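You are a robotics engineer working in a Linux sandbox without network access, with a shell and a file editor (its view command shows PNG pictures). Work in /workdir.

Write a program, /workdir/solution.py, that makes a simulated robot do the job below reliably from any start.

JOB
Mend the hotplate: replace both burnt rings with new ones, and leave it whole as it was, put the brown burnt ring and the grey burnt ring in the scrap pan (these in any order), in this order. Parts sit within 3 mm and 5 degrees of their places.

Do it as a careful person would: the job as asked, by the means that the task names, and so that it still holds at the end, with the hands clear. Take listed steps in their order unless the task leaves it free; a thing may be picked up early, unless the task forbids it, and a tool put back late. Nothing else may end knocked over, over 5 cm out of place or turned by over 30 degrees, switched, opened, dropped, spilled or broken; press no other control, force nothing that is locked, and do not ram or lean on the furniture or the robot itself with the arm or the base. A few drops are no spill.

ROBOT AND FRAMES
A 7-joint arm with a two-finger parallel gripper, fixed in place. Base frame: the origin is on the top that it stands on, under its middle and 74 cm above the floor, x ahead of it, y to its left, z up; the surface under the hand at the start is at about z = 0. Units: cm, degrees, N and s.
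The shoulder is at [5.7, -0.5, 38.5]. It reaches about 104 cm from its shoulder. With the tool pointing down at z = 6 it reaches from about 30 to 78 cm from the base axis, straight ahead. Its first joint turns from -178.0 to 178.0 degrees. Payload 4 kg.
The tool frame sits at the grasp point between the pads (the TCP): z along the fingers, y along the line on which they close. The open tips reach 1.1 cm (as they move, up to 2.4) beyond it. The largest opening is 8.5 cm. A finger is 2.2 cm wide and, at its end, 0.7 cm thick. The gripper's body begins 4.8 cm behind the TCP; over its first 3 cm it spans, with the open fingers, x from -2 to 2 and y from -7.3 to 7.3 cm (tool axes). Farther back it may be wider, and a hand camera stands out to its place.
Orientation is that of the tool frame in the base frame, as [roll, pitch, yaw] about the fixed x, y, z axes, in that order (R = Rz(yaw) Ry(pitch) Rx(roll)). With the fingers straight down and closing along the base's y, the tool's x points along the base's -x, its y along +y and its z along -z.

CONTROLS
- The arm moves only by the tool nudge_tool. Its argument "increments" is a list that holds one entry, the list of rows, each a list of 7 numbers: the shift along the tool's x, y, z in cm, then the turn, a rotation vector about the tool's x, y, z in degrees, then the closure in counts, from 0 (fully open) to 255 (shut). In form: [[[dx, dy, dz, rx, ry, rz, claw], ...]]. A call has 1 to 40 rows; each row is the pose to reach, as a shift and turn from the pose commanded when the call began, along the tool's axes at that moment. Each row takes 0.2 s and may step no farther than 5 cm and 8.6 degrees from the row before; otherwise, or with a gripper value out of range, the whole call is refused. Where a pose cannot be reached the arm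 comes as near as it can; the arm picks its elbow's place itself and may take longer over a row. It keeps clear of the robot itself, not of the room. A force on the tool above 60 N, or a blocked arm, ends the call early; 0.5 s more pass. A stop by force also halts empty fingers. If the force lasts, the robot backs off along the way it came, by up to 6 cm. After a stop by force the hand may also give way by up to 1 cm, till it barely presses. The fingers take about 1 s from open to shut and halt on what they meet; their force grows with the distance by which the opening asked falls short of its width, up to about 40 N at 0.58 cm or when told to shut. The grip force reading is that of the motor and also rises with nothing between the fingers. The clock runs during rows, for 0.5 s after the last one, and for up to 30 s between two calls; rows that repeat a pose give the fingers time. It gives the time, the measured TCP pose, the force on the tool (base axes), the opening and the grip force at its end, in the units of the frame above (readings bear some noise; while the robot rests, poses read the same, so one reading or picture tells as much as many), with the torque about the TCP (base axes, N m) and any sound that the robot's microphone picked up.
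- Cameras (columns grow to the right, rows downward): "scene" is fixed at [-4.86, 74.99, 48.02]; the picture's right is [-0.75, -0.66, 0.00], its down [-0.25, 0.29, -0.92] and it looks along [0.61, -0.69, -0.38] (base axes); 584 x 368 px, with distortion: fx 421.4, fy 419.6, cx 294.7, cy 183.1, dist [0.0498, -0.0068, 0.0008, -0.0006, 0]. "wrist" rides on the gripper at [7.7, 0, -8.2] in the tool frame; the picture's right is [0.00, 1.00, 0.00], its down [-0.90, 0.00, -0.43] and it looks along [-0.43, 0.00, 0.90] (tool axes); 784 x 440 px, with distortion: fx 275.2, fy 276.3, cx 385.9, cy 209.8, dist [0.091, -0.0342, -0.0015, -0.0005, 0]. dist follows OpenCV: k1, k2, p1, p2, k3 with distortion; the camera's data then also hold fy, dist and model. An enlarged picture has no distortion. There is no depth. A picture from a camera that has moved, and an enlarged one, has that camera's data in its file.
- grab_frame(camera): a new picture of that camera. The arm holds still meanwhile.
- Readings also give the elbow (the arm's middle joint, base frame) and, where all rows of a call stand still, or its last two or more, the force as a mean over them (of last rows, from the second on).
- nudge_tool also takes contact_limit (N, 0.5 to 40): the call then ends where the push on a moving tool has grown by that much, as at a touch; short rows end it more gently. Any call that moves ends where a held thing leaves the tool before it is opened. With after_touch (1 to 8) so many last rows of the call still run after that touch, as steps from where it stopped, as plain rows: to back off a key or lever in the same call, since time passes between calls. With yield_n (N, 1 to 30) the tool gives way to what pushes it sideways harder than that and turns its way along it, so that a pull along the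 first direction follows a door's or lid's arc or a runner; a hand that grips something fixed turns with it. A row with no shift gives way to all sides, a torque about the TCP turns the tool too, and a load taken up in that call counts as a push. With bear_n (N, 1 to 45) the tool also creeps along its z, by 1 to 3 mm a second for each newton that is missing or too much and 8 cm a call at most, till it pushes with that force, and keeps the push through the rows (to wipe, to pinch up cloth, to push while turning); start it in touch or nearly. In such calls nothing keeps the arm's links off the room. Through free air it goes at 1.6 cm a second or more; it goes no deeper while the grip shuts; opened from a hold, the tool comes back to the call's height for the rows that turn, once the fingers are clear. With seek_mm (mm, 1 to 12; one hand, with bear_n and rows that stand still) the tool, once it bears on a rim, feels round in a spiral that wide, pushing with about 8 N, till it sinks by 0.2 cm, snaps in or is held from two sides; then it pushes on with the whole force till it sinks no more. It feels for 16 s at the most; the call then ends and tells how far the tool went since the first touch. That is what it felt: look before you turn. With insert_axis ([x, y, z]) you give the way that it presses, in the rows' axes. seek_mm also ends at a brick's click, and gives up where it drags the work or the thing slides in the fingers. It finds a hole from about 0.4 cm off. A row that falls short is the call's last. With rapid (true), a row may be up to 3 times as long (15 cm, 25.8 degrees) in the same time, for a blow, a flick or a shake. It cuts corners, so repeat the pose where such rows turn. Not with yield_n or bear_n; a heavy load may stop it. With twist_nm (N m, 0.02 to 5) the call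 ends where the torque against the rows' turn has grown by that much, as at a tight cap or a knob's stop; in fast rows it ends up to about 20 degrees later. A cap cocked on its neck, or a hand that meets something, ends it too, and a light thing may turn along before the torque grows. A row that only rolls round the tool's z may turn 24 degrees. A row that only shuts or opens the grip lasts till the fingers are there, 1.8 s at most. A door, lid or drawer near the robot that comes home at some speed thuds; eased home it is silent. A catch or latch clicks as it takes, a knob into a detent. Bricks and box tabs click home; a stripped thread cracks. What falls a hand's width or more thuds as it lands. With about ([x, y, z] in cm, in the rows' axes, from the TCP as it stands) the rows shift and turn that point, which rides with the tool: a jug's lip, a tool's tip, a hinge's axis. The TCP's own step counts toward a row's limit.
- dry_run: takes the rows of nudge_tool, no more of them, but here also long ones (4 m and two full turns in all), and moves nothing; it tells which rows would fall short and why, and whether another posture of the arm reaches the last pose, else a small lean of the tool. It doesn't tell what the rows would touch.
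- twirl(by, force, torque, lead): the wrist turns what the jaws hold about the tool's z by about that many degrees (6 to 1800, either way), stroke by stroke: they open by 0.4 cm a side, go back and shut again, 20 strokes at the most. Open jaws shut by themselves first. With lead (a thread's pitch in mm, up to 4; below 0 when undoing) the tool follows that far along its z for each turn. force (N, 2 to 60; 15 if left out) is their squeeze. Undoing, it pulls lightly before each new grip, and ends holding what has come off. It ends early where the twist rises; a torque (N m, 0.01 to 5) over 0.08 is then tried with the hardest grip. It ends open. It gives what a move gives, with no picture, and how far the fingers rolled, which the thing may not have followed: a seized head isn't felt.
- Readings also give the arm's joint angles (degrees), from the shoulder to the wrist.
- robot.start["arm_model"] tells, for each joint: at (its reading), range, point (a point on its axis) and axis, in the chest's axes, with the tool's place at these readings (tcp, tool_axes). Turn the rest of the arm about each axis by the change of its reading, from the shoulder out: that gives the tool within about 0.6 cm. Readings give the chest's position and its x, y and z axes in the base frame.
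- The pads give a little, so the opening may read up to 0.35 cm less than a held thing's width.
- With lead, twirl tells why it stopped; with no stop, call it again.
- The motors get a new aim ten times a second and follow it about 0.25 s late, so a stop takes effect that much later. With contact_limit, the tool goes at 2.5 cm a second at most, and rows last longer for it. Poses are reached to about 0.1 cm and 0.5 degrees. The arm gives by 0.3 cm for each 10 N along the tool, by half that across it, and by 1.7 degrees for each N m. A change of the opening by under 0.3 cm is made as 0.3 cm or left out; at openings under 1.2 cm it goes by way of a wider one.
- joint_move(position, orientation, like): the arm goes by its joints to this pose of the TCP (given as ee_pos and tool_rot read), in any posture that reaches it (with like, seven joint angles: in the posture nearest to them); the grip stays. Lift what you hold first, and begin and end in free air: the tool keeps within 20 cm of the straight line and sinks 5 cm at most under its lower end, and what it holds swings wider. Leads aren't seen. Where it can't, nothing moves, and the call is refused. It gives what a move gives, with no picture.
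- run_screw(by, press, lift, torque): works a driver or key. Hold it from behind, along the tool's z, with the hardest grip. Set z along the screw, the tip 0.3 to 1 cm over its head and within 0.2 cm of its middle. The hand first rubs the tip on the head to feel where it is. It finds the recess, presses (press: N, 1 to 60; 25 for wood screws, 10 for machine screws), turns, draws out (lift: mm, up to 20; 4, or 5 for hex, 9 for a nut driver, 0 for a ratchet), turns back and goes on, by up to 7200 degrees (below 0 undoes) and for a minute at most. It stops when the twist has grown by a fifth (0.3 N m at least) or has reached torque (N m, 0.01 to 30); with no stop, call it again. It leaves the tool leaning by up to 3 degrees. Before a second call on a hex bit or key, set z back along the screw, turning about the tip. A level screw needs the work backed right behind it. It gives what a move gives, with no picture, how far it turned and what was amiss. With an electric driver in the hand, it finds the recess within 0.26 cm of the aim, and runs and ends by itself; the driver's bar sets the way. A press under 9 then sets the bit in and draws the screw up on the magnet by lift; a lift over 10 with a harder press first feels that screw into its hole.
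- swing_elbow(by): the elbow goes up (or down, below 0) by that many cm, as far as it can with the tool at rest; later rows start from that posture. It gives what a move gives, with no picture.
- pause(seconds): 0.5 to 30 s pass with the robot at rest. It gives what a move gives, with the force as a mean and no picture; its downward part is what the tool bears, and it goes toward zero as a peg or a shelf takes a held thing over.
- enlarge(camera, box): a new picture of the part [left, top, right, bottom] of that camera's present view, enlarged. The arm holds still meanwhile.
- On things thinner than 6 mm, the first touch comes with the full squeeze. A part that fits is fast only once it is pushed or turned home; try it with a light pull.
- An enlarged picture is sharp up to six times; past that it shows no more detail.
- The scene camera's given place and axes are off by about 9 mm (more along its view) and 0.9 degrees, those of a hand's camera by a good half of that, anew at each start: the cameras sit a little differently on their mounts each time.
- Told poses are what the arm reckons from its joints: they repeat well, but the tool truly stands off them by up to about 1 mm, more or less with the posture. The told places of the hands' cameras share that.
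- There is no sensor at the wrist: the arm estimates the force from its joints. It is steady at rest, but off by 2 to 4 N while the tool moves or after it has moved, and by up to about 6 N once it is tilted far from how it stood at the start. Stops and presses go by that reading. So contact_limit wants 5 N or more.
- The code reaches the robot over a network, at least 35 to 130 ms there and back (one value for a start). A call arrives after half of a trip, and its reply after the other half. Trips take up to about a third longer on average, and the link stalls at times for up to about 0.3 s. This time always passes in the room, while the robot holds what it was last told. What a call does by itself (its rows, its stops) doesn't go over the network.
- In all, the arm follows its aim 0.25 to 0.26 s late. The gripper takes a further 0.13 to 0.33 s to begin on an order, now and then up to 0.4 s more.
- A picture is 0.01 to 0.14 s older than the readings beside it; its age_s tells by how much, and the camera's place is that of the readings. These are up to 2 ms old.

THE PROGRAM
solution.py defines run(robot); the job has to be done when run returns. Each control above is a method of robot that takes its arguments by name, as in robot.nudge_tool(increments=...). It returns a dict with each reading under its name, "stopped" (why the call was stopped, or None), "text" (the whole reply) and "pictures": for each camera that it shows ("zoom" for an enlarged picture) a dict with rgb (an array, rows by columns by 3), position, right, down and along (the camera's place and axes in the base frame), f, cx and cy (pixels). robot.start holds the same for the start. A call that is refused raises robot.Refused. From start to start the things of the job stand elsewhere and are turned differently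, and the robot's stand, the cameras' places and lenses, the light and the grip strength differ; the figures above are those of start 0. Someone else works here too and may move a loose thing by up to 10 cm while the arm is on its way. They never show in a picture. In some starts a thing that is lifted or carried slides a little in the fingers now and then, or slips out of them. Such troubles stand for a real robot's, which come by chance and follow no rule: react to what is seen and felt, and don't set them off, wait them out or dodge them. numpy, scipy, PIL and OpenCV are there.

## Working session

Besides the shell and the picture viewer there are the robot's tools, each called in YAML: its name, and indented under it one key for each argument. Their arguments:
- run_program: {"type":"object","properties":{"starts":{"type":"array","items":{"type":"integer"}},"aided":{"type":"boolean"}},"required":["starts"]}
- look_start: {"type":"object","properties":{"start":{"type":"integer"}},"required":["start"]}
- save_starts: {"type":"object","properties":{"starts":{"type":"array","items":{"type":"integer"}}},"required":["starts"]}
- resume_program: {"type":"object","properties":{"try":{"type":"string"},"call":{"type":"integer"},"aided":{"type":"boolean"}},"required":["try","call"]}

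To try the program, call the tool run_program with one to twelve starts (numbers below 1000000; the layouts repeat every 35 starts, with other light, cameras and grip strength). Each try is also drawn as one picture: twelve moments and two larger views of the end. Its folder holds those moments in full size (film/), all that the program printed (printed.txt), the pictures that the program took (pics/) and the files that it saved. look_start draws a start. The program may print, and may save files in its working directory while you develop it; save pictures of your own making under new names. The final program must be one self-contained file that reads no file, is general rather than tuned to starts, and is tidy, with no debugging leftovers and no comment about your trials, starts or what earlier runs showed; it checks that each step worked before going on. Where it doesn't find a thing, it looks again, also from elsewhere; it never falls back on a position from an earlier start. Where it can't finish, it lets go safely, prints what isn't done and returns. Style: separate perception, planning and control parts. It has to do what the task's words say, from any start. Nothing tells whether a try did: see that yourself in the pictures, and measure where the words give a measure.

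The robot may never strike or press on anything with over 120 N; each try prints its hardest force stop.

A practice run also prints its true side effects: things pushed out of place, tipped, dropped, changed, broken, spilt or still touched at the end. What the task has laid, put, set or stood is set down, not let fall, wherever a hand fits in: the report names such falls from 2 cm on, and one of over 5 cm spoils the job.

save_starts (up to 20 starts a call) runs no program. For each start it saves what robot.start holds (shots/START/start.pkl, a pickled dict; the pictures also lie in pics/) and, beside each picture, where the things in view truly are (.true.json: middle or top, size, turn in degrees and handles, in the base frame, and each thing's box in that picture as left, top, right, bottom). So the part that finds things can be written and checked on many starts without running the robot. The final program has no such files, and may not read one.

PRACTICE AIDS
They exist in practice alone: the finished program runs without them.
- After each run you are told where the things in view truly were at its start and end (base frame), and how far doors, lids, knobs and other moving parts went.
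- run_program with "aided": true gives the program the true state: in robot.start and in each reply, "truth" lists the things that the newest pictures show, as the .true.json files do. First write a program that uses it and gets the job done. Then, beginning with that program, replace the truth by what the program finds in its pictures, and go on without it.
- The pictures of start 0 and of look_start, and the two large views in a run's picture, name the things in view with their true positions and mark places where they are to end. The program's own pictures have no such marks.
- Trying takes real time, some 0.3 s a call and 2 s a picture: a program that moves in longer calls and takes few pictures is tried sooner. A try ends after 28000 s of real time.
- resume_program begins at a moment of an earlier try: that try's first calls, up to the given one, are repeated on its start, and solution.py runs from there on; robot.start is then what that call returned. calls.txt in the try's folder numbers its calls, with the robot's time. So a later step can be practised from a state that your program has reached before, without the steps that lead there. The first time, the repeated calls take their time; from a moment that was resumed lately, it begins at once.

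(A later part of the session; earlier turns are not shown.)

View /workdir/pics/sheet0.png

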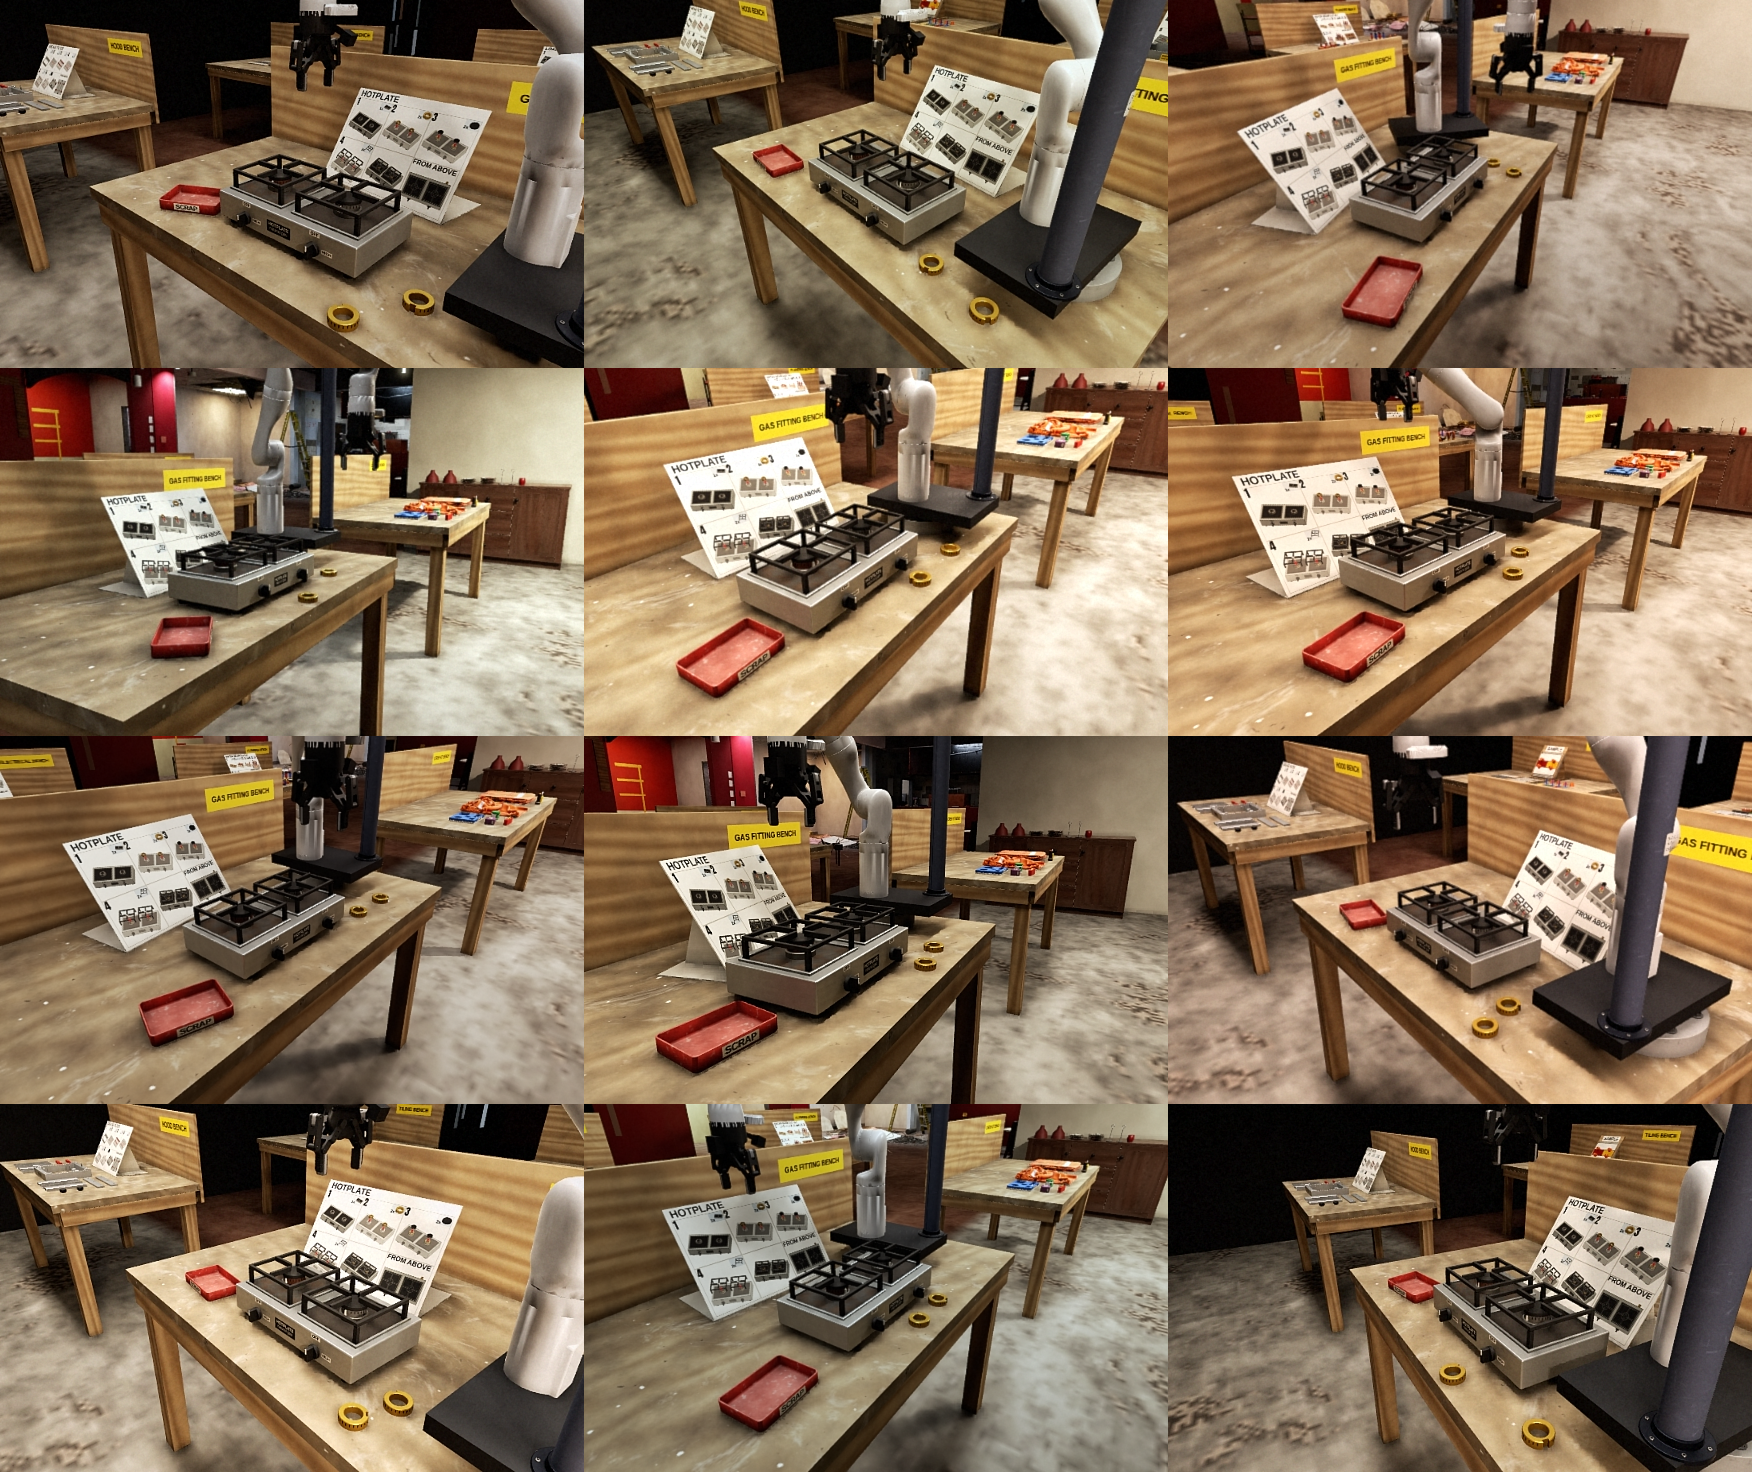

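View /workdir/pics/sheet1.png

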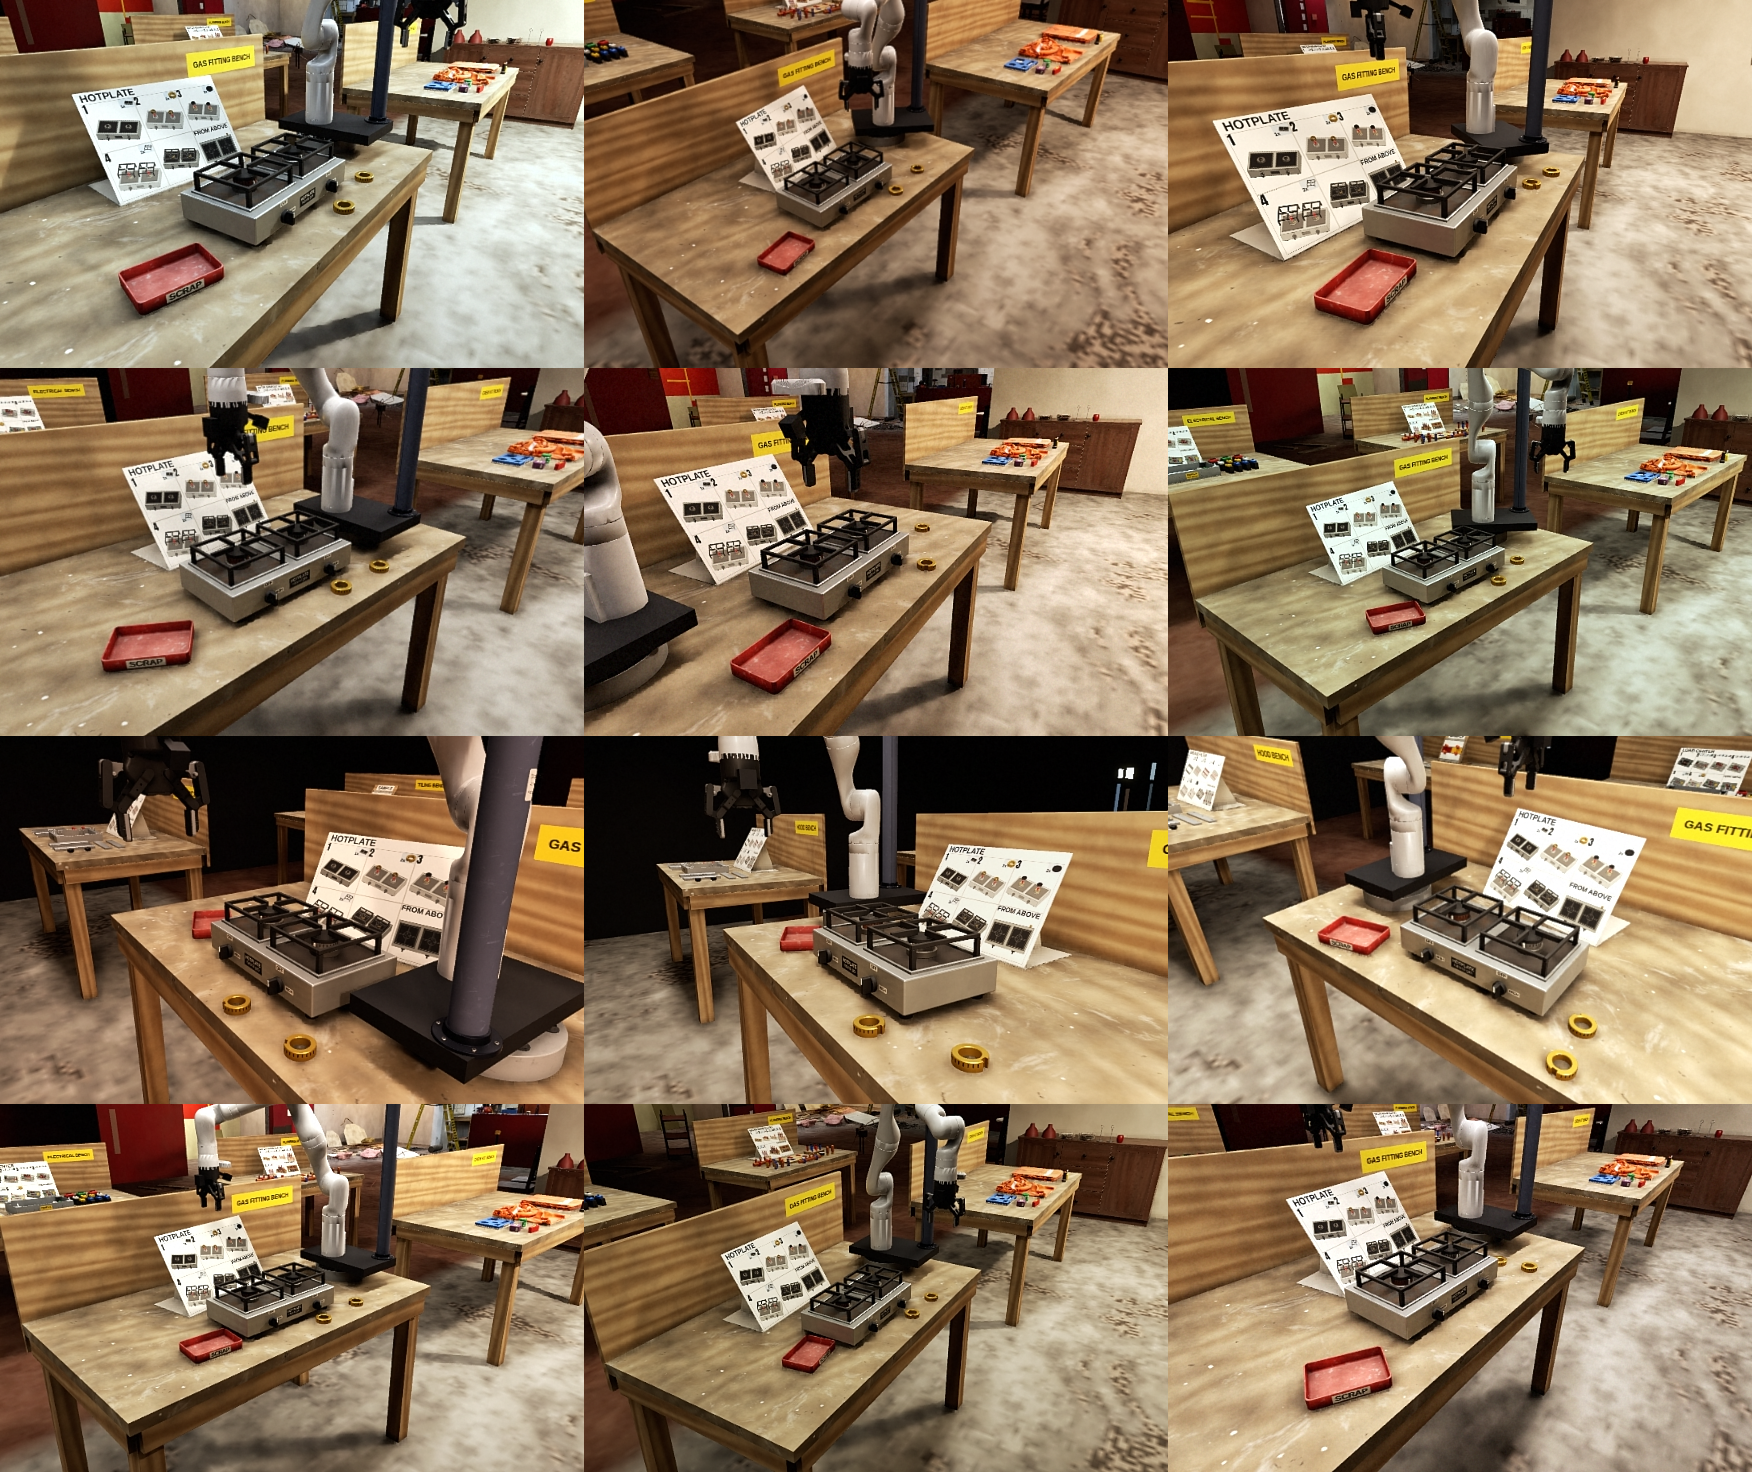

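View /workdir/pics/sheet2.png

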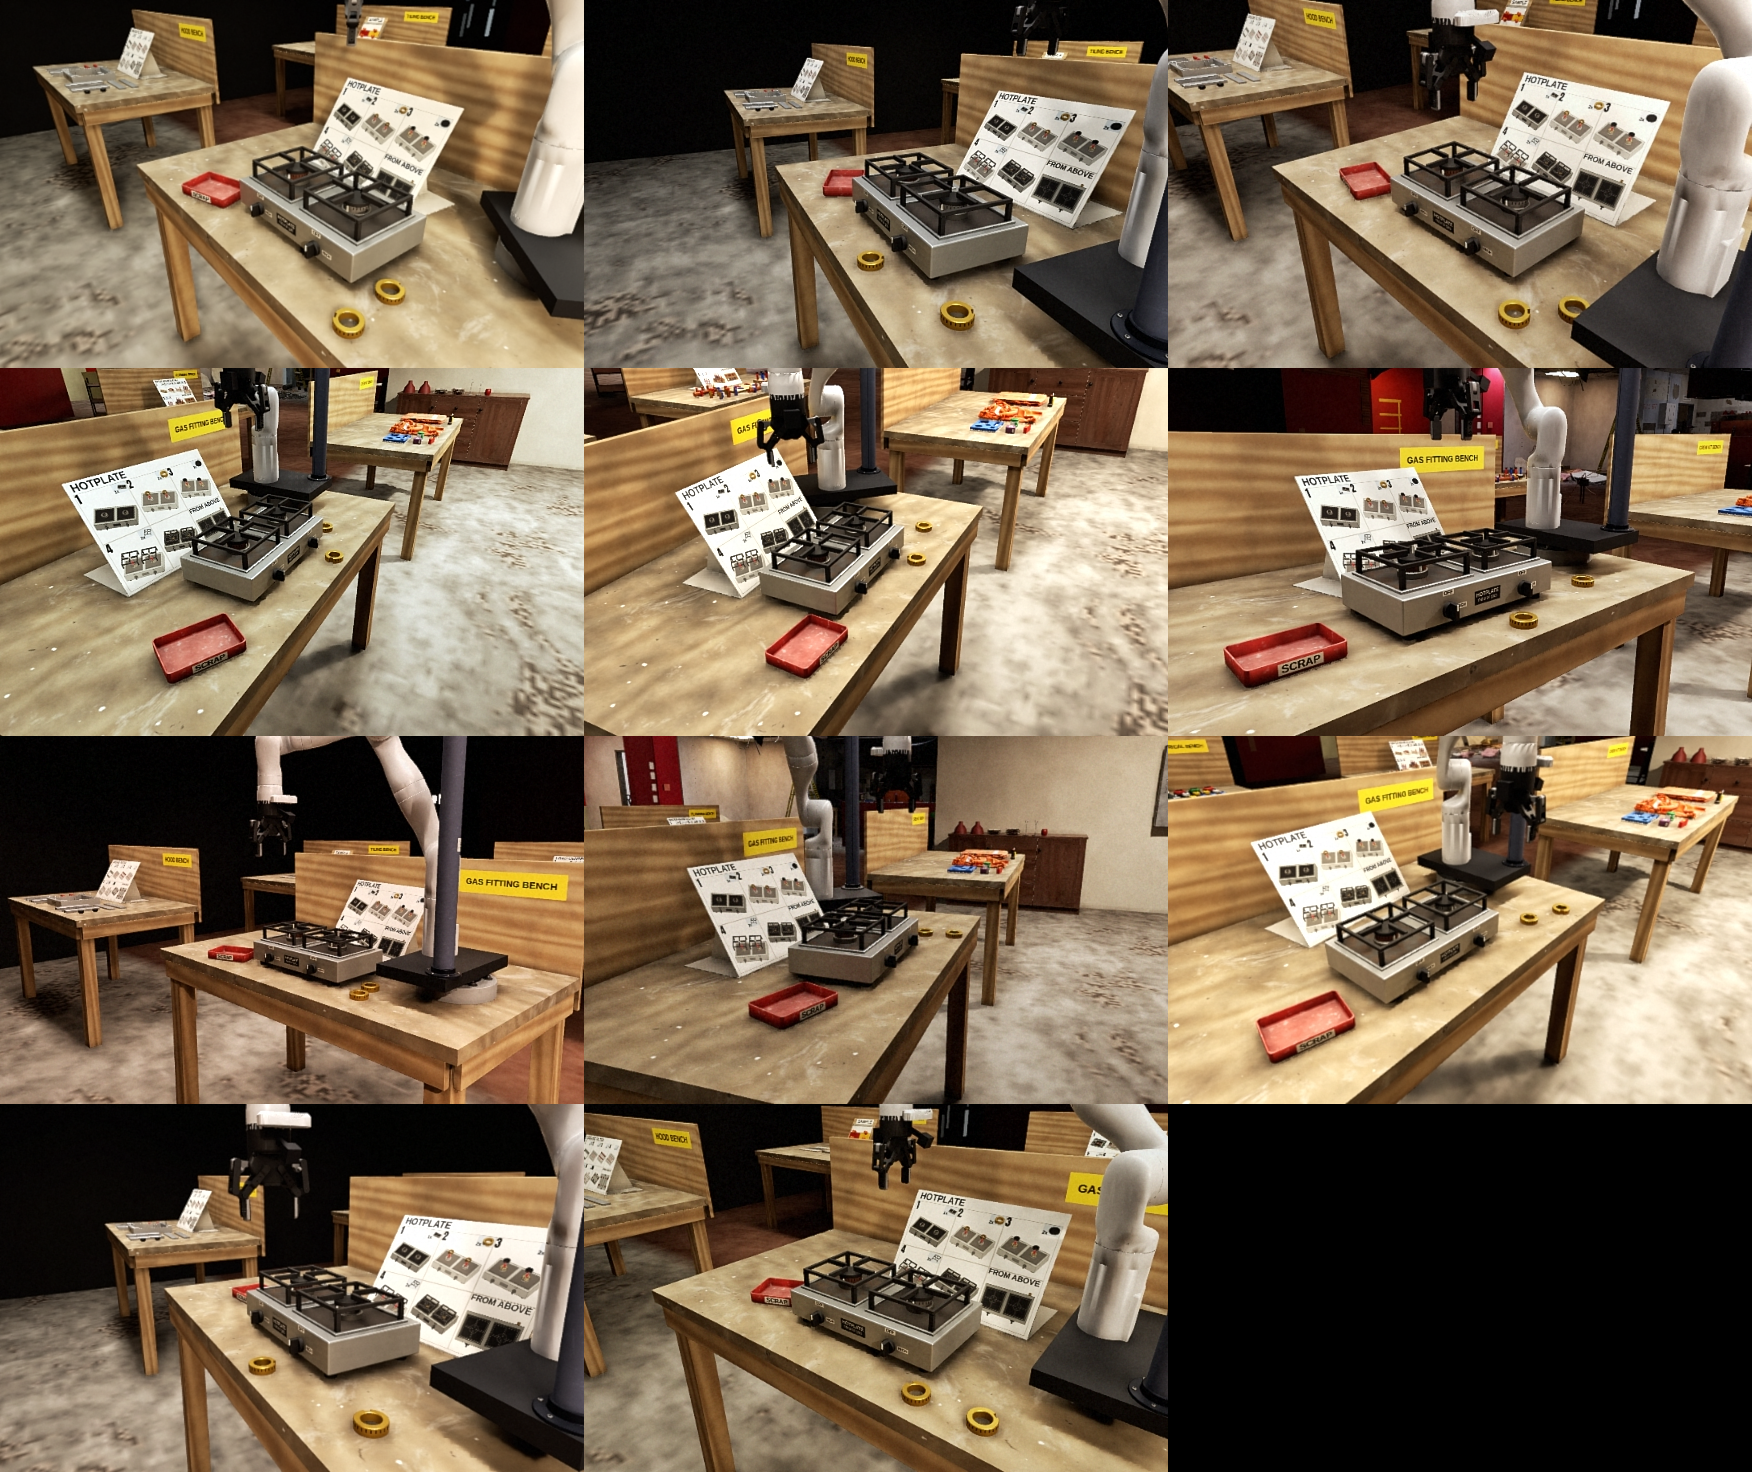

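```bash
mkdir -p /workdir/dev; cd /workdir; cat > dev/lib0.py <<'E'
import numpy as np, cv2, pickle
from scipy.spatial.transform import Rotation as Rot
def Rz(a): return Rot.from_euler('z',a,degrees=True).as_matrix()
def down(psi,tilt=0): 
    return Rz(psi)@np.diag([-1.,1,-1])@Rot.from_euler('y',tilt,degrees=True).as_matrix()
class Arm:
    def __init__(s,robot):
        s.r=robot; s.last=robot.start; s.claw=0; s.sync(); s.n=0
    def pose(s):
        return np.array(s.last['ee_pos'],float),Rot.from_euler('xyz',s.last['tool_rot'],degrees=True).as_matrix()
    def sync(s): s.p,s.R=s.pose()
    def show(s,tag=''):
        l=s.last
        print(tag,'t',l['clock'],'p',l['ee_pos'],l['tool_rot'],'F',l['ft_force'],'M',l['moment'],'w',l['width'],l['finger_force'],'q',l['joint angles'],'stop',l['stopped'],l.get('sound'))
    def go(s,p,R=None,step=4.,rstep=8.,claw=None,hold=0,**kw):
        p=np.array(p,float); R=s.R if R is None else R
        if claw is not None: s.claw=claw
        d=s.R.T@(p-s.p); rv=Rot.from_matrix(s.R.T@R).as_rotvec(degrees=True)
        n=int(max(1,np.ceil(np.linalg.norm(d)/step),np.ceil(np.linalg.norm(rv)/rstep)))
        if n+hold>40:
            s.go(s.p+(p-s.p)/2,s.R@Rot.from_rotvec(rv/2,degrees=True).as_matrix(),step,rstep,**kw)
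            return s.go(p,R,step,rstep,hold=hold,**kw)
        rows=[[*map(float,d*k/n),*map(float,rv*k/n),s.claw] for k in range(1,n+1)]
        rows+=[rows[-1]]*hold
        s.last=s.r.nudge_tool(increments=[rows],**kw)
        s.p,s.R=p,R
        if s.last['stopped']: s.sync()
        return s.last
    def grip(s,c):
        return s.go(s.p,claw=c)
    def shot(s,name,cam='wrist',box=None):
        r=s.r.grab_frame(camera=cam) if box is None else s.r.enlarge(camera=cam,box=box)
        pic=list(r['pictures'].values())[0]
        cv2.imwrite(name+'.png',pic['rgb'][...,::-1])
        pickle.dump({'pic':pic,'truth':r.get('truth'),'p':s.pose()},open(name+'.pkl','wb'))
        return pic
E
cat dev/lib0.py > solution.py; cat >> solution.py <<'E'
def run(robot):
    a=Arm(robot)
    print(robot.start.keys())
    a.shot('leaf','scene',[320,80,500,230])
    a.shot('hot','scene',[280,160,420,250])
    a.shot('ring','scene',[320,275,440,345])
    r=a.go([54,-5,36],down(-90,-20)); print(r['text']); print(r.keys(), r['pictures'].keys())
    a.shot('leaf2'); a.shot('leaf3',box=[150,0,630,300])
    a.go([54,7,36],down(0))
    a.go([60,7,24],down(0)); a.show()
    a.shot('g1'); a.shot('g1z',box=[250,50,520,300])
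    a.go([26.1,27.1,24],down(0)); a.show()
    a.go([26.1,27.1,8],down(0)); a.show()
    a.shot('r1'); a.shot('r1z',box=[320,130,460,270])
    a.go([26.1,27.1,24],down(0)); a.show()
    for p in [(82,16,5),(86,26,5),(94.8,-20.7,2),(18.3,10.5,2),(18.7,14.7,2),(2.3,23.8,2),(-9.6,23.2,2)]:
        d=a.R.T@(np.array(p)-a.p)
        r=robot.dry_run(increments=[[[*map(float,d),0,0,0,0]]]); print(p,r['text']); 
    print(r)
E
```

```text
(no output)
```

run_program:
  starts: [0]
  aided: true

```text
start 0: the program ran to its end; ended at 14 s after 22 calls; force stops 0; side effects: none; picture: runs/004_start0/film.png
truly, at the start (base frame, cm): new flame ring middle [26.1, 27.1, 0.8], turned 51.0 degrees; burner cap middle [60.0, 7.0, 11.7], turned 180.0 degrees; pan grate middle [60.0, 7.0, 11.3], turned 180.0 degrees; new flame ring middle [18.7, 14.7, 0.8], turned -177.0 degrees; burner cap middle [40.0, 7.0, 11.7], turned 180.0 degrees; pan grate middle [40.0, 7.0, 11.3], turned 180.0 degrees; burnt ring middle [60.0, 7.0, 10.7], turned 180.0 degrees; burnt ring middle [40.0, 7.0, 10.7], turned 180.0 degrees; scrap top [82.2, 16.2, 0.4], turned -152.0 degrees; salvaged hotplate middle [50.0, 6.0, 5.6], turned 180.0 degrees; salvaged hotplate left knob middle [60.0, 19.1, 4.5], turned to -0.0 degrees (shut 0.0, open 90.0); salvaged hotplate right knob middle [40.0, 19.1, 4.5], turned to 0.0 degrees (shut 0.0, open 90.0); leaflet middle [48.2, -29.6, 13.3], turned 171.0 degrees
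truly, at the end (base frame, cm): new flame ring middle [26.1, 27.1, 0.8], turned 51.0 degrees; burner cap middle [60.0, 7.0, 11.7], turned 180.0 degrees; pan grate middle [60.0, 7.0, 11.3], turned 180.0 degrees; new flame ring middle [18.7, 14.7, 0.8], turned -177.0 degrees; burner cap middle [40.0, 7.0, 11.7], turned 180.0 degrees; pan grate middle [40.0, 7.0, 11.3], turned 180.0 degrees; burnt ring middle [60.0, 7.0, 10.7], turned 180.0 degrees; burnt ring middle [40.0, 7.0, 10.7], turned 180.0 degrees; scrap top [82.2, 16.2, 0.4], turned -152.0 degrees; salvaged hotplate right knob middle [40.0, 19.1, 4.5], turned to 0.0 degrees (shut 0.0, open 90.0); salvaged hotplate middle [50.0, 6.0, 5.6], turned 180.0 degrees; salvaged hotplate left knob middle [60.0, 19.1, 4.5], turned to -0.0 degrees (shut 0.0, open 90.0)
truly, parts that move: salvaged hotplate left knob turns from 0 (shut) to 90 (open) degrees: -0 at the start, -0 to -0 on the way, -0 at the end; salvaged hotplate right knob turns from 0 (shut) to 90 (open) degrees: 0 at the start, 0 to 0 on the way, 0 at the end
ches the last pose from here)
(-9.6, 23.2, 2) would fall short: row 1 (row 1: the arm would meet the robot's body; short by 18.1 cm and 0.0 degrees; no clear posture reaches the last pose from here; it does with the tool turned by [0.0, -30.0, 0.0] degrees about the base axes)
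{'stopped': None, 'text': "would fall short: row 1 (row 1: the arm would meet the robot's body; short by 18.1 cm and 0.0 degrees; no clear posture reaches the last pose from here; it does with the tool turned by [0.0, -30.0, 0.0] degrees about the base axes)", 'would fall short': "row 1 (row 1: the arm would meet the robot's body; short by 18.1 cm and 0.0 degrees; no clear posture reaches the last pose from here; it does with the tool turned by [0.0, -30.0, 0.0] degrees about the base axes)", 'truth': [{'name': 'new flame ring', 'centre': [26.1, 27.1, 0.8], 'size': [5.2, 5.2, 1.6], 'yaw': 51.0, 'tilt': 0, 'foot_top_z': [0.0, 1.6]}, {'name': 'burner cap', 'centre': [60.0, 7.0, 11.7], 'size': [5.8, 5.8, 1.5], 'yaw': 180.0, 'tilt': 0, 'foot_top_z': [10.9, 12.4]}, {'name': 'pan grate', 'centre': [60.0, 7.0, 11.3], 'size': [16.0, 16.0, 5.5], 'yaw': 180.0, 'tilt': 0, 'foot_top_z': [8.5, 14.0]}, {'name': 'new flame ring', 'centre': [18.7, 14.7, 0.8], 'size': [5.2, 5.2, 1.6], 'yaw': -177.0, 'tilt': 0, 'foot_top_z': [0.0, 1.6]}, {'name': 'burner cap', 'centre': [40.0, 7.0, 11.7], 'size': [5.8, 5.8, 1.5], 'yaw': 180.0, 'tilt': 0, 'foot_top_z': [10.9, 12.4]}, {'name': 'pan grate', 'centre': [40.0, 7.0, 11.3], 'size': [16.0, 16.0, 5.5], 'yaw': 180.0, 'tilt': 0, 'foot_top_z': [8.5, 14.0]}, {'name': 'burnt ring', 'centre': [60.0, 7.0, 10.7], 'size': [5.2, 5.2, 1.6], 'yaw': 180.0, 'tilt': 0, 'foot_top_z': [9.9, 11.5]}, {'name': 'burnt ring', 'centre': [40.0, 7.0, 10.7], 'size': [5.2, 5.2, 1.6], 'yaw': 180.0, 'tilt': 0, 'foot_top_z': [9.9, 11.5]}, {'name': 'scrap', 'top': [82.2, 16.2, 0.4], 'size': [15.4, 10.4], 'yaw': -152.0}, {'name': 'salvaged hotplate right knob', 'centre': [40.0, 19.1, 4.5], 'handles': [[40.0, 20.0, 4.5]], 'moves': 'turns', 'axis': [0.0, -1.0, 0.0], 'pivot': [40.0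, 18.0, 4.5], 'now': 0.0, 'shut_open': [0.0, 90.0]}, {'name': 'salvaged hotplate', 'centre': [50.0, 6.0, 5.6], 'size': [40.0, 24.0, 11.1], 'yaw': 180.0, 'tilt': 0, 'foot_top_z': [0.0, 11.1]}, {'name': 'salvaged hotplate left knob', 'centre': [60.0, 19.1, 4.5], 'handles': [[60.0, 20.0, 4.5]], 'moves': 'turns', 'axis': [0.0, -1.0, 0.0], 'pivot': [60.0, 18.0, 4.5], 'now': -0.0, 'shut_open': [0.0, 90.0]}], 'pictures': {}}
```

```bash
cd /workdir/runs/004_start0; ls . pics; cut -c1-400 printed.txt; cat calls.txt | cut -c1-150; python3 -c "
from PIL import Image
import glob
for f in sorted(glob.glob('*.png')): print(f,Image.open(f).size)"; cat pics/*zoom*.json | head -c 1500
```

```text
.:
calls.txt
film
film.png
g1.pkl
g1.png
g1z.pkl
g1z.png
hot.pkl
hot.png
leaf.pkl
leaf.png
leaf2.pkl
leaf2.png
leaf3.pkl
leaf3.png
pics
printed.txt
r1.pkl
r1.png
r1z.pkl
r1z.png
ring.pkl
ring.png
solution.py

pics:
000_scene.json
000_scene.png
000_wrist.json
000_wrist.png
001_zoom.json
001_zoom.png
002_zoom.json
002_zoom.png
003_zoom.json
003_zoom.png
005_wrist.json
005_wrist.png
006_zoom.json
006_zoom.png
010_wrist.json
010_wrist.png
011_zoom.json
011_zoom.png
015_wrist.json
015_wrist.png
016_zoom.json
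016_zoom.png
dict_keys(['stopped', 'text', 'clock', 'ee_pos', 'tool_rot', 'ft_force', 'moment', 'width', 'finger_force', 'joint angles', 'elbow', 'chest position', 'chest axes', 'truth', 'pictures', 'arm_model'])
clock: 3.2
ee_pos: [54.05, -5.0, 36.02]
tool_rot: [-180.0, 19.9, 89.9]
ft_force: [-0.3, 1.8, 0.6]
moment: [0.04, -0.06, 0.16]
width: 8.52
finger_force: 0.0
joint angles: [-13.9, 30.6, -33.1, 82.8, 35.9, 79.6, 64.3]
elbow: [26.41, -5.71, 74.91]
joints allow a turn about the tool's z of: [320.0, -130.0]
chest position: [0.03, 0.0, 38.48]
chest axes: [[1.0, 0.0, 0.0], [0.0, 1.0, 0.0], [0.0, 0.0, 1.0]]
dict_keys(['stopped', 'text', 'clock', 'ee_pos', 'tool_rot', 'ft_force', 'moment', 'width', 'finger_force', 'joint angles', 'elbow', "joints allow a turn about the tool's z of", 'chest position', 'chest axes', 'truth', 'pictures']) dict_keys([])
 t 7.8 p [60.0, 7.03, 23.93] [179.9, -0.3, 179.9] F [-3.0, 0.4, 0.7] M [0.03, -0.33, 0.06] w 8.52 0.2 q [-19.7, 52.6, -55.2, 77.9, 43.2, 71.7, 141.9] stop None None
 t 10.6 p [26.02, 27.07, 23.99] [-180.0, -0.2, 179.9] F [-1.0, -0.4, 0.4] M [0.09, -0.23, 0.12] w 8.52 0.0 q [10.2, 30.5, -59.3, 119.3, 34.7, 49.6, 90.0] stop None None
 t 12.2 p [26.04, 27.06, 8.04] [-179.9, -0.1, 179.9] F [-1.6, 0.0, -0.1] M [0.06, -0.03, 0.13] w 8.52 0.1 q [30.8, 47.2, -31.4, 126.9, 65.9, 24.7, 62.8] stop None None
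 t 13.8 p [26.12, 27.11, 24.03] [179.9, 0.1, 179.9] F [-1.8, 0.8, -1.0] M [0.12, -0.16, 0.05] w 8.52 0.1 q [10.2, 30.5, -59.6, 119.3, 35.1, 49.7, 89.7] stop None None
(82, 16, 5) would fall short: row 1 (row 1: joint 4 at its end (1 is at the shoulder); short by 4.6 cm and 0.0 degrees; no clear posture reaches the last pose from here; it does with the tool turned by [21.0, -21.0, 0.0] degrees about the base axes)
(86, 26, 5) would fall short: row 1 (row 1: joint 4 at its end (1 is at the shoulder); short by 11.7 cm and 0.0 degrees; no clear posture reaches the last pose from here)
(94.8, -20.7, 2) would fall short: row 1 (row 1: joint 7 at its end (1 is at the shoulder); short by 21.5 cm and 0.0 degrees; no clear posture reaches the last pose from here)
(18.3, 10.5, 2) would fall short: row 1 (row 1: joint 4 at its end (1 is at the shoulder); short by 11.8 cm and 0.0 degrees; no clear posture reaches the last pose from here; it does with the tool turned by [-11.0, 11.0, 0.0] degrees about the base axes)
(18.7, 14.7, 2) would fall short: row 1 (row 1: joint 4 at its end (1 is at the shoulder); short by 7.6 cm and 0.0 degrees; no clear posture reaches the last pose from here; it does with the tool turned by [-11.0, 11.0, 0.0] degrees about the base axes)
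(2.3, 23.8, 2) would fall short: row 1 (row 1: the arm would meet the robot's body; short by 14.1 cm and 0.0 degrees; no clear posture reaches the last pose from here)
(-9.6, 23.2, 2) would fall short: row 1 (row 1: the arm would meet the robot's body; short by 18.1 cm and 0.0 degrees; no clear posture reaches the last pose from here; it does with the tool turned by [0.0, -30.0, 0.0] degrees about the base axes)
{'stopped': None, 'text': "would fall short: row 1 (row 1: the arm would meet the robot's body; short by 18.1 cm and 0.0 degrees; no clear posture reaches the last pose from here; it does with the tool turned by [0.0, -30.0, 0.0] degrees about the base axes)", 'would fall short': "row 1 (row 1: the arm would meet the robot's body; short by 18.1 cm and 0.0 degrees; no clear posture reaches the last
1 0.1 s enlarge
2 0.1 s enlarge
3 0.2 s enlarge
4 3.2 s nudge_tool
5 3.2 s grab_frame
6 3.3 s enlarge
7 6.3 s nudge_tool
8 7.8 s nudge_tool
9 7.8 s grab_frame
10 7.9 s enlarge
11 10.6 s nudge_tool
12 12.2 s nudge_tool
13 12.4 s grab_frame
14 12.4 s enlarge
15 13.8 s nudge_tool
16 13.9 s dry_run
17 13.9 s dry_run
18 14.0 s dry_run
19 14.0 s dry_run
20 14.1 s dry_run
21 14.1 s dry_run
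22 14.1 s dry_run
film.png (1280, 1000)
g1.png (784, 440)
g1z.png (784, 443)
hot.png (584, 372)
leaf.png (584, 372)
leaf2.png (784, 440)
leaf3.png (784, 443)
r1.png (784, 440)
r1z.png (784, 443)
ring.png (584, 372)
{"position": [-4.86, 74.99, 48.02], "right": [-0.7512, -0.6601, 0.0], "down": [-0.2534, 0.2884, -0.9234], "along": [0.6095, -0.6936, -0.3839], "f": 1042.8, "cx": 9.4, "cy": 255.6, "age_s": 0.069}{"position": [-4.86, 74.99, 48.02], "right": [-0.7512, -0.6601, 0.0], "down": [-0.2534, 0.2884, -0.9234], "along": [0.6095, -0.6936, -0.3839], "f": 1737.3, "cx": 65.0, "cy": 95.7, "age_s": 0.129}{"position": [-4.86, 74.99, 48.02], "right": [-0.7512, -0.6601, 0.0], "down": [-0.2534, 0.2884, -0.9234], "along": [0.6095, -0.6936, -0.3839], "f": 2066.6, "cx": -123.4, "cy": -434.1, "age_s": 0.085}{"position": [54.09, 5.04, 40.97], "right": [1.0, 0.0013, -0.0003], "down": [0.0011, -0.702, 0.7122], "along": [0.0007, -0.7122, -0.702], "f": 421.1, "cx": 385.9, "cy": 306.8, "age_s": 0.039}{"position": [52.39, 7.05, 32.07], "right": [0.0003, 1.0, 0.0013], "down": [0.9049, -0.0008, 0.4256], "along": [0.4256, 0.001, -0.9049], "f": 500.0, "cx": 393.3, "cy": 281.3, "age_s": 0.039}{"position": [18.42, 27.12, 16.11], "right": [-0.0004, 1.0, -0.0013], "down": [0.9033, 0.0009, 0.4289], "along": [0.4289, -0.0011, -0.9033], "f": 880.1, "cx": 379.0, "cy": 252.2, "age_s": 0.049}
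```

View /workdir/runs/004_start0/leaf.png

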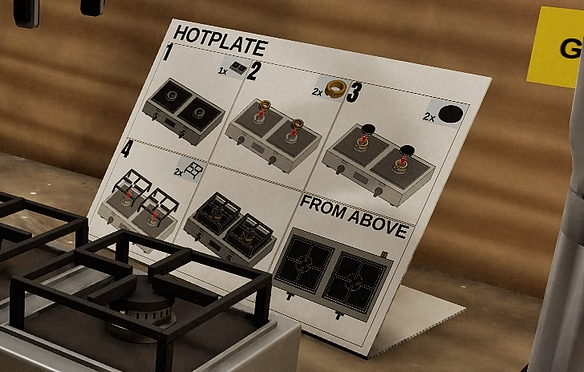

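View /workdir/runs/004_start0/hot.png

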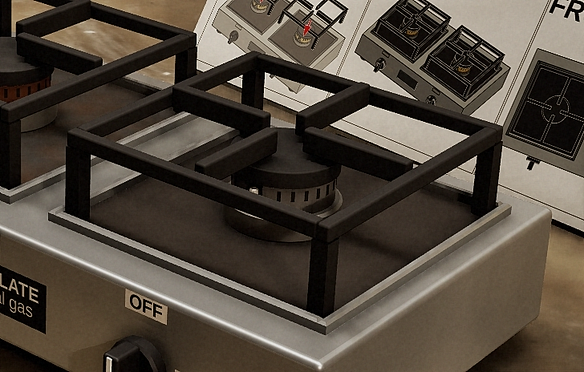

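View /workdir/runs/004_start0/g1z.png

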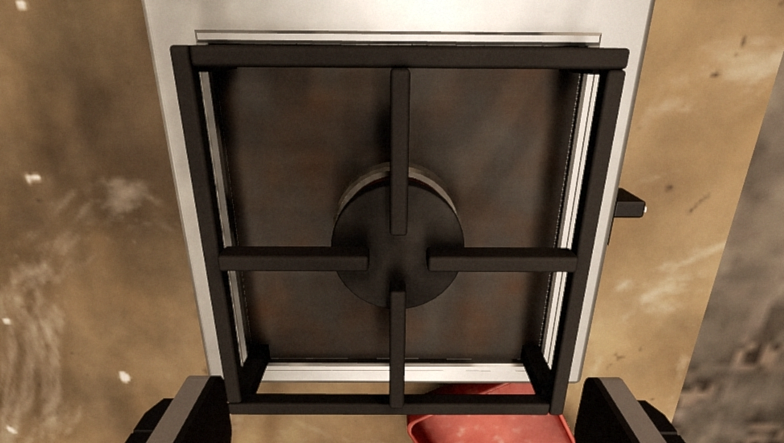

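View /workdir/runs/004_start0/r1z.png

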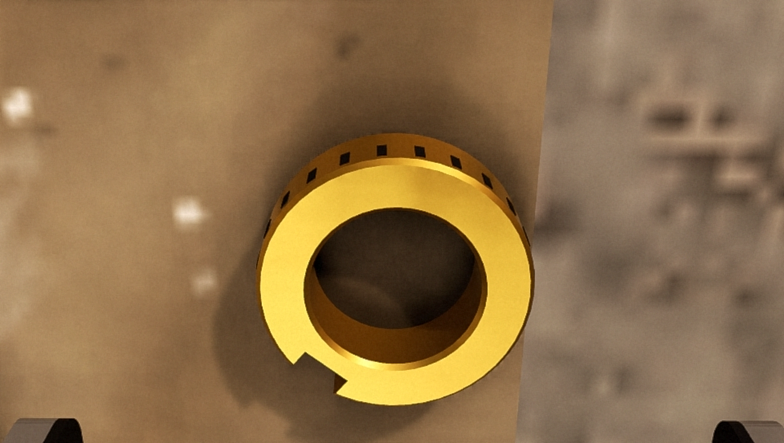

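```bash
cd /workdir; cat dev/lib0.py > solution.py; cat >> solution.py <<'E'
def cl(w): return int(round(255*(1-w/8.5)))
def tr(a,n):
    for t in a.r.grab_frame(camera='scene')['truth']:
        if t['name'] in n: print('   ',t['name'],t['centre'],t['yaw'],t['tilt'])
def run(robot):
    a=Arm(robot)
    a.go([40,7,26],down(-45),claw=cl(5.5)); a.show()
    a.shot('a0')
    a.go([40,7,17],down(-45)); a.show()
    a.shot('a1')
    a.go([40,7,15.1],step=1,contact_limit=8); a.show()
    a.grip(255); a.show('grip')
    a.shot('a2'); a.shot('a2s','scene',[270,130,420,250])
    a.go([40,7,23],step=2,hold=3); a.show('lift')
    tr(a,['pan grate'])
    a.shot('a3'); a.shot('a3s','scene',[270,110,420,250])
    a.go([60,7,23],down(-90),hold=3); a.show()
    tr(a,['pan grate'])
    a.go([60,7,17]); a.show()
    a.go([60,7,15.7],step=.3,contact_limit=6); a.show()
    a.grip(cl(5.5)); a.show()
    a.go([60,7,24]); tr(a,['pan grate'])
    a.shot('a4'); a.shot('a4s','scene',[220,130,420,250])
    a.go([40,7,22],down(-90),claw=0); a.show()
    a.shot('b0');a.shot('b0z',box=[300,100,480,280])
    a.go([40,7,13.5],step=2,contact_limit=8); a.show()
    a.grip(255); a.show('grip cap')
    a.shot('b1')
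    a.go([40,7,22],step=2,hold=3); a.show(); tr(a,['burner cap'])
    a.shot('b2');a.shot('b2s','scene',[300,130,400,230])
    a.go([52,24.5,22]); a.go([52,24.5,4]); a.go([52,24.5,2.3],step=.4,contact_limit=6); a.show()
    a.grip(0); a.go([52,24.5,22]); tr(a,['burner cap'])
    a.go([40,7,19]); a.shot('c0');a.shot('c0z',box=[300,100,480,280])
    a.go([40,7,12.2],step=2,contact_limit=8); a.show()
    a.grip(255); a.show('grip ring')
    a.shot('c1')
    a.go([40,7,22],step=1,hold=3); a.show(); tr(a,['burnt ring'])
    a.shot('c2');a.shot('c2s','scene',[320,180,380,230])
    a.go([44,24.5,22]); a.go([44,24.5,4]); a.go([44,24.5,2.0],step=.4,contact_limit=6); a.show()
    a.grip(0); a.go([44,24.5,22]); tr(a,['burnt ring'])
    a.go([40,7,19]); a.shot('d0');a.shot('d0z',box=[300,100,480,280])
    a.go([40,7,19],down(0)); a.shot('d1');a.shot('d1z',box=[300,100,480,280])
    a.go([40,13,16],down(-90,-30)); a.shot('d2');a.shot('d2z',box=[300,130,480,310])
E
```

```text
(no output)
```

run_program:
  starts: [0]
  aided: true

```text
start 0: the program ran to its end; ended at 64 s after 62 calls; force stops 0; side effects: none; picture: runs/005_start0/film.png
truly, at the start (base frame, cm): new flame ring middle [26.1, 27.1, 0.8], turned 51.0 degrees; burner cap middle [60.0, 7.0, 11.7], turned 180.0 degrees; pan grate middle [60.0, 7.0, 11.3], turned 180.0 degrees; new flame ring middle [18.7, 14.7, 0.8], turned -177.0 degrees; burner cap middle [40.0, 7.0, 11.7], turned 180.0 degrees; pan grate middle [40.0, 7.0, 11.3], turned 180.0 degrees; burnt ring middle [60.0, 7.0, 10.7], turned 180.0 degrees; burnt ring middle [40.0, 7.0, 10.7], turned 180.0 degrees; scrap top [82.2, 16.2, 0.4], turned -152.0 degrees; salvaged hotplate middle [50.0, 6.0, 5.6], turned 180.0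 degrees; salvaged hotplate left knob middle [60.0, 19.1, 4.5], turned to -0.0 degrees (shut 0.0, open 90.0); salvaged hotplate right knob middle [40.0, 19.1, 4.5], turned to 0.0 degrees (shut 0.0, open 90.0); leaflet middle [48.2, -29.6, 13.3], turned 171.0 degrees
truly, at the end (base frame, cm): new flame ring middle [26.1, 27.1, 0.8], turned 51.0 degrees; burner cap middle [60.0, 7.0, 11.7], turned 180.0 degrees; pan grate middle [60.0, 7.0, 11.3], turned 180.0 degrees; new flame ring middle [18.7, 14.7, 0.8], turned -177.0 degrees; burner cap middle [52.0, 24.5, 0.8], turned 180.0 degrees; pan grate middle [60.0, 7.0, 12.2], turned 135.0 degrees; burnt ring middle [60.0, 7.0, 10.7], turned 180.0 degrees; burnt ring middle [44.1, 24.4, 0.8], turned 180.0 degrees; scrap top [82.2, 16.2, 0.4], turned -152.0 degrees; salvaged hotplate right knob middle [40.0, 19.1, 4.5], turned to 0.0 degrees (shut 0.0, open 90.0); salvaged hotplate middle [50.0, 6.0, 5.6], turned 180.0 degrees; salvaged hotplate left knob middle [60.0, 19.1, 4.5], turned to 0.0 degrees (shut 0.0, open 90.0); leaflet middle [48.2, -29.6, 13.3], turned 171.0 degrees
truly, parts that move: salvaged hotplate left knob turns from 0 (shut) to 90 (open) degrees: -0 at the start, -0 to -0 on the way, 0 at the end; salvaged hotplate right knob turns from 0 (shut) to 90 (open) degrees: 0 at the start, 0 to 0 on the way, 0 at the end
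orce on the tool changed by as much as was asked; the commanded pose now lies on the row's line, as far along as the tool got None
 t 14.4 p [60.03, 7.05, 16.37] [179.9, -0.1, 90.2] F [-2.1, 2.7, 0.1] M [-0.2, -0.21, 0.23] w 5.52 0.1 q [-8.8, 50.3, -29.1, 83.1, 27.5, 53.7, 62.3] stop None None
    pan grate [60.0, 7.0, 11.3] 180.0 0
    pan grate [60.0, 7.0, 12.2] 135.0 0
 t 17.6 p [39.88, 7.02, 21.97] [179.9, -0.1, 90.2] F [-1.4, -0.4, 0.1] M [0.13, -0.13, 0.14] w 8.52 0.0 q [-14.6, 25.5, -34.3, 120.0, 21.8, 40.5, 56.2] stop None None
 t 21.9 p [39.94, 6.97, 13.48] [180.0, -0.1, 89.7] F [-1.2, 2.0, 0.2] M [-0.2, -0.16, 0.17] w 8.52 0.1 q [-5.5, 36.0, -23.1, 124.5, 32.4, 25.3, 46.4] stop None None
grip cap t 24.0 p [39.94, 6.96, 13.5] [180.0, -0.1, 89.7] F [-1.4, 1.8, 0.8] M [-0.21, -0.2, 0.15] w 5.8 39.6 q [-5.6, 35.9, -23.1, 124.5, 32.4, 25.3, 46.4] stop None None
 t 26.2 p [39.92, 7.03, 21.99] [180.0, -0.1, 89.7] F [-2.7, 0.7, -1.6] M [-0.09, -0.35, 0.14] w 5.8 39.8 q [-14.5, 25.5, -34.2, 119.8, 21.7, 40.7, 55.9] stop None None
    burner cap [60.0, 7.0, 11.7] 180.0 0
    burner cap [39.9, 7.1, 20.2] 180.0 0
 t 31.7 p [52.01, 24.47, 2.61] [180.0, -0.1, 89.7] F [-1.3, 0.7, -0.9] M [0.01, -0.18, 0.22] w 5.8 39.6 q [15.2, 61.2, -21.4, 89.9, 33.4, 35.4, 35.6] stop stopped in row 5: the force on the tool changed by as much as was asked; the commanded pose now lies on the row's line, as far along as the tool got None
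    burner cap [60.0, 7.0, 11.7] 180.0 0
    burner cap [52.0, 24.5, 0.8] 180.0 0
 t 40.0 p [40.06, 7.03, 12.25] [-179.9, 0.1, 89.8] F [-1.8, 0.2, 2.1] M [-0.13, -0.29, 0.1] w 8.52 0.1 q [-4.1, 37.7, -21.4, 124.6, 34.3, 23.5, 44.6] stop None None
grip ring t 42.2 p [40.03, 7.03, 12.23] [-179.9, 0.1, 89.8] F [-1.2, 0.7, 1.6] M [-0.18, -0.22, 0.1] w 5.2 39.8 q [-4.0, 37.8, -21.3, 124.6, 34.3, 23.5, 44.6] stop None None
 t 45.5 p [40.02, 7.05, 22.03] [-179.9, 0.1, 89.8] F [-1.2, 0.4, -0.7] M [0.01, -0.08, 0.05] w 5.2 39.2 q [-14.4, 25.7, -34.4, 119.5, 22.0, 41.2, 55.5] stop None None
    burnt ring [60.0, 7.0, 10.7] 180.0 0
    burnt ring [40.0, 7.0, 20.5] 180.0 0
 t 51.5 p [44.11, 24.45, 2.31] [-179.9, 0.1, 89.8] F [-2.0, -0.1, 2.5] M [0.12, -0.27, 0.02] w 5.2 39.5 q [20.9, 56.8, -17.6, 104.3, 37.0, 24.9, 24.6] stop stopped in row 5: the force on the tool changed by as much as was asked; the commanded pose now lies on the row's line, as far along as the tool got None
    burnt ring [60.0, 7.0, 10.7] 180.0 0
    burnt ring [44.1, 24.4, 0.8] 180.0 0
```

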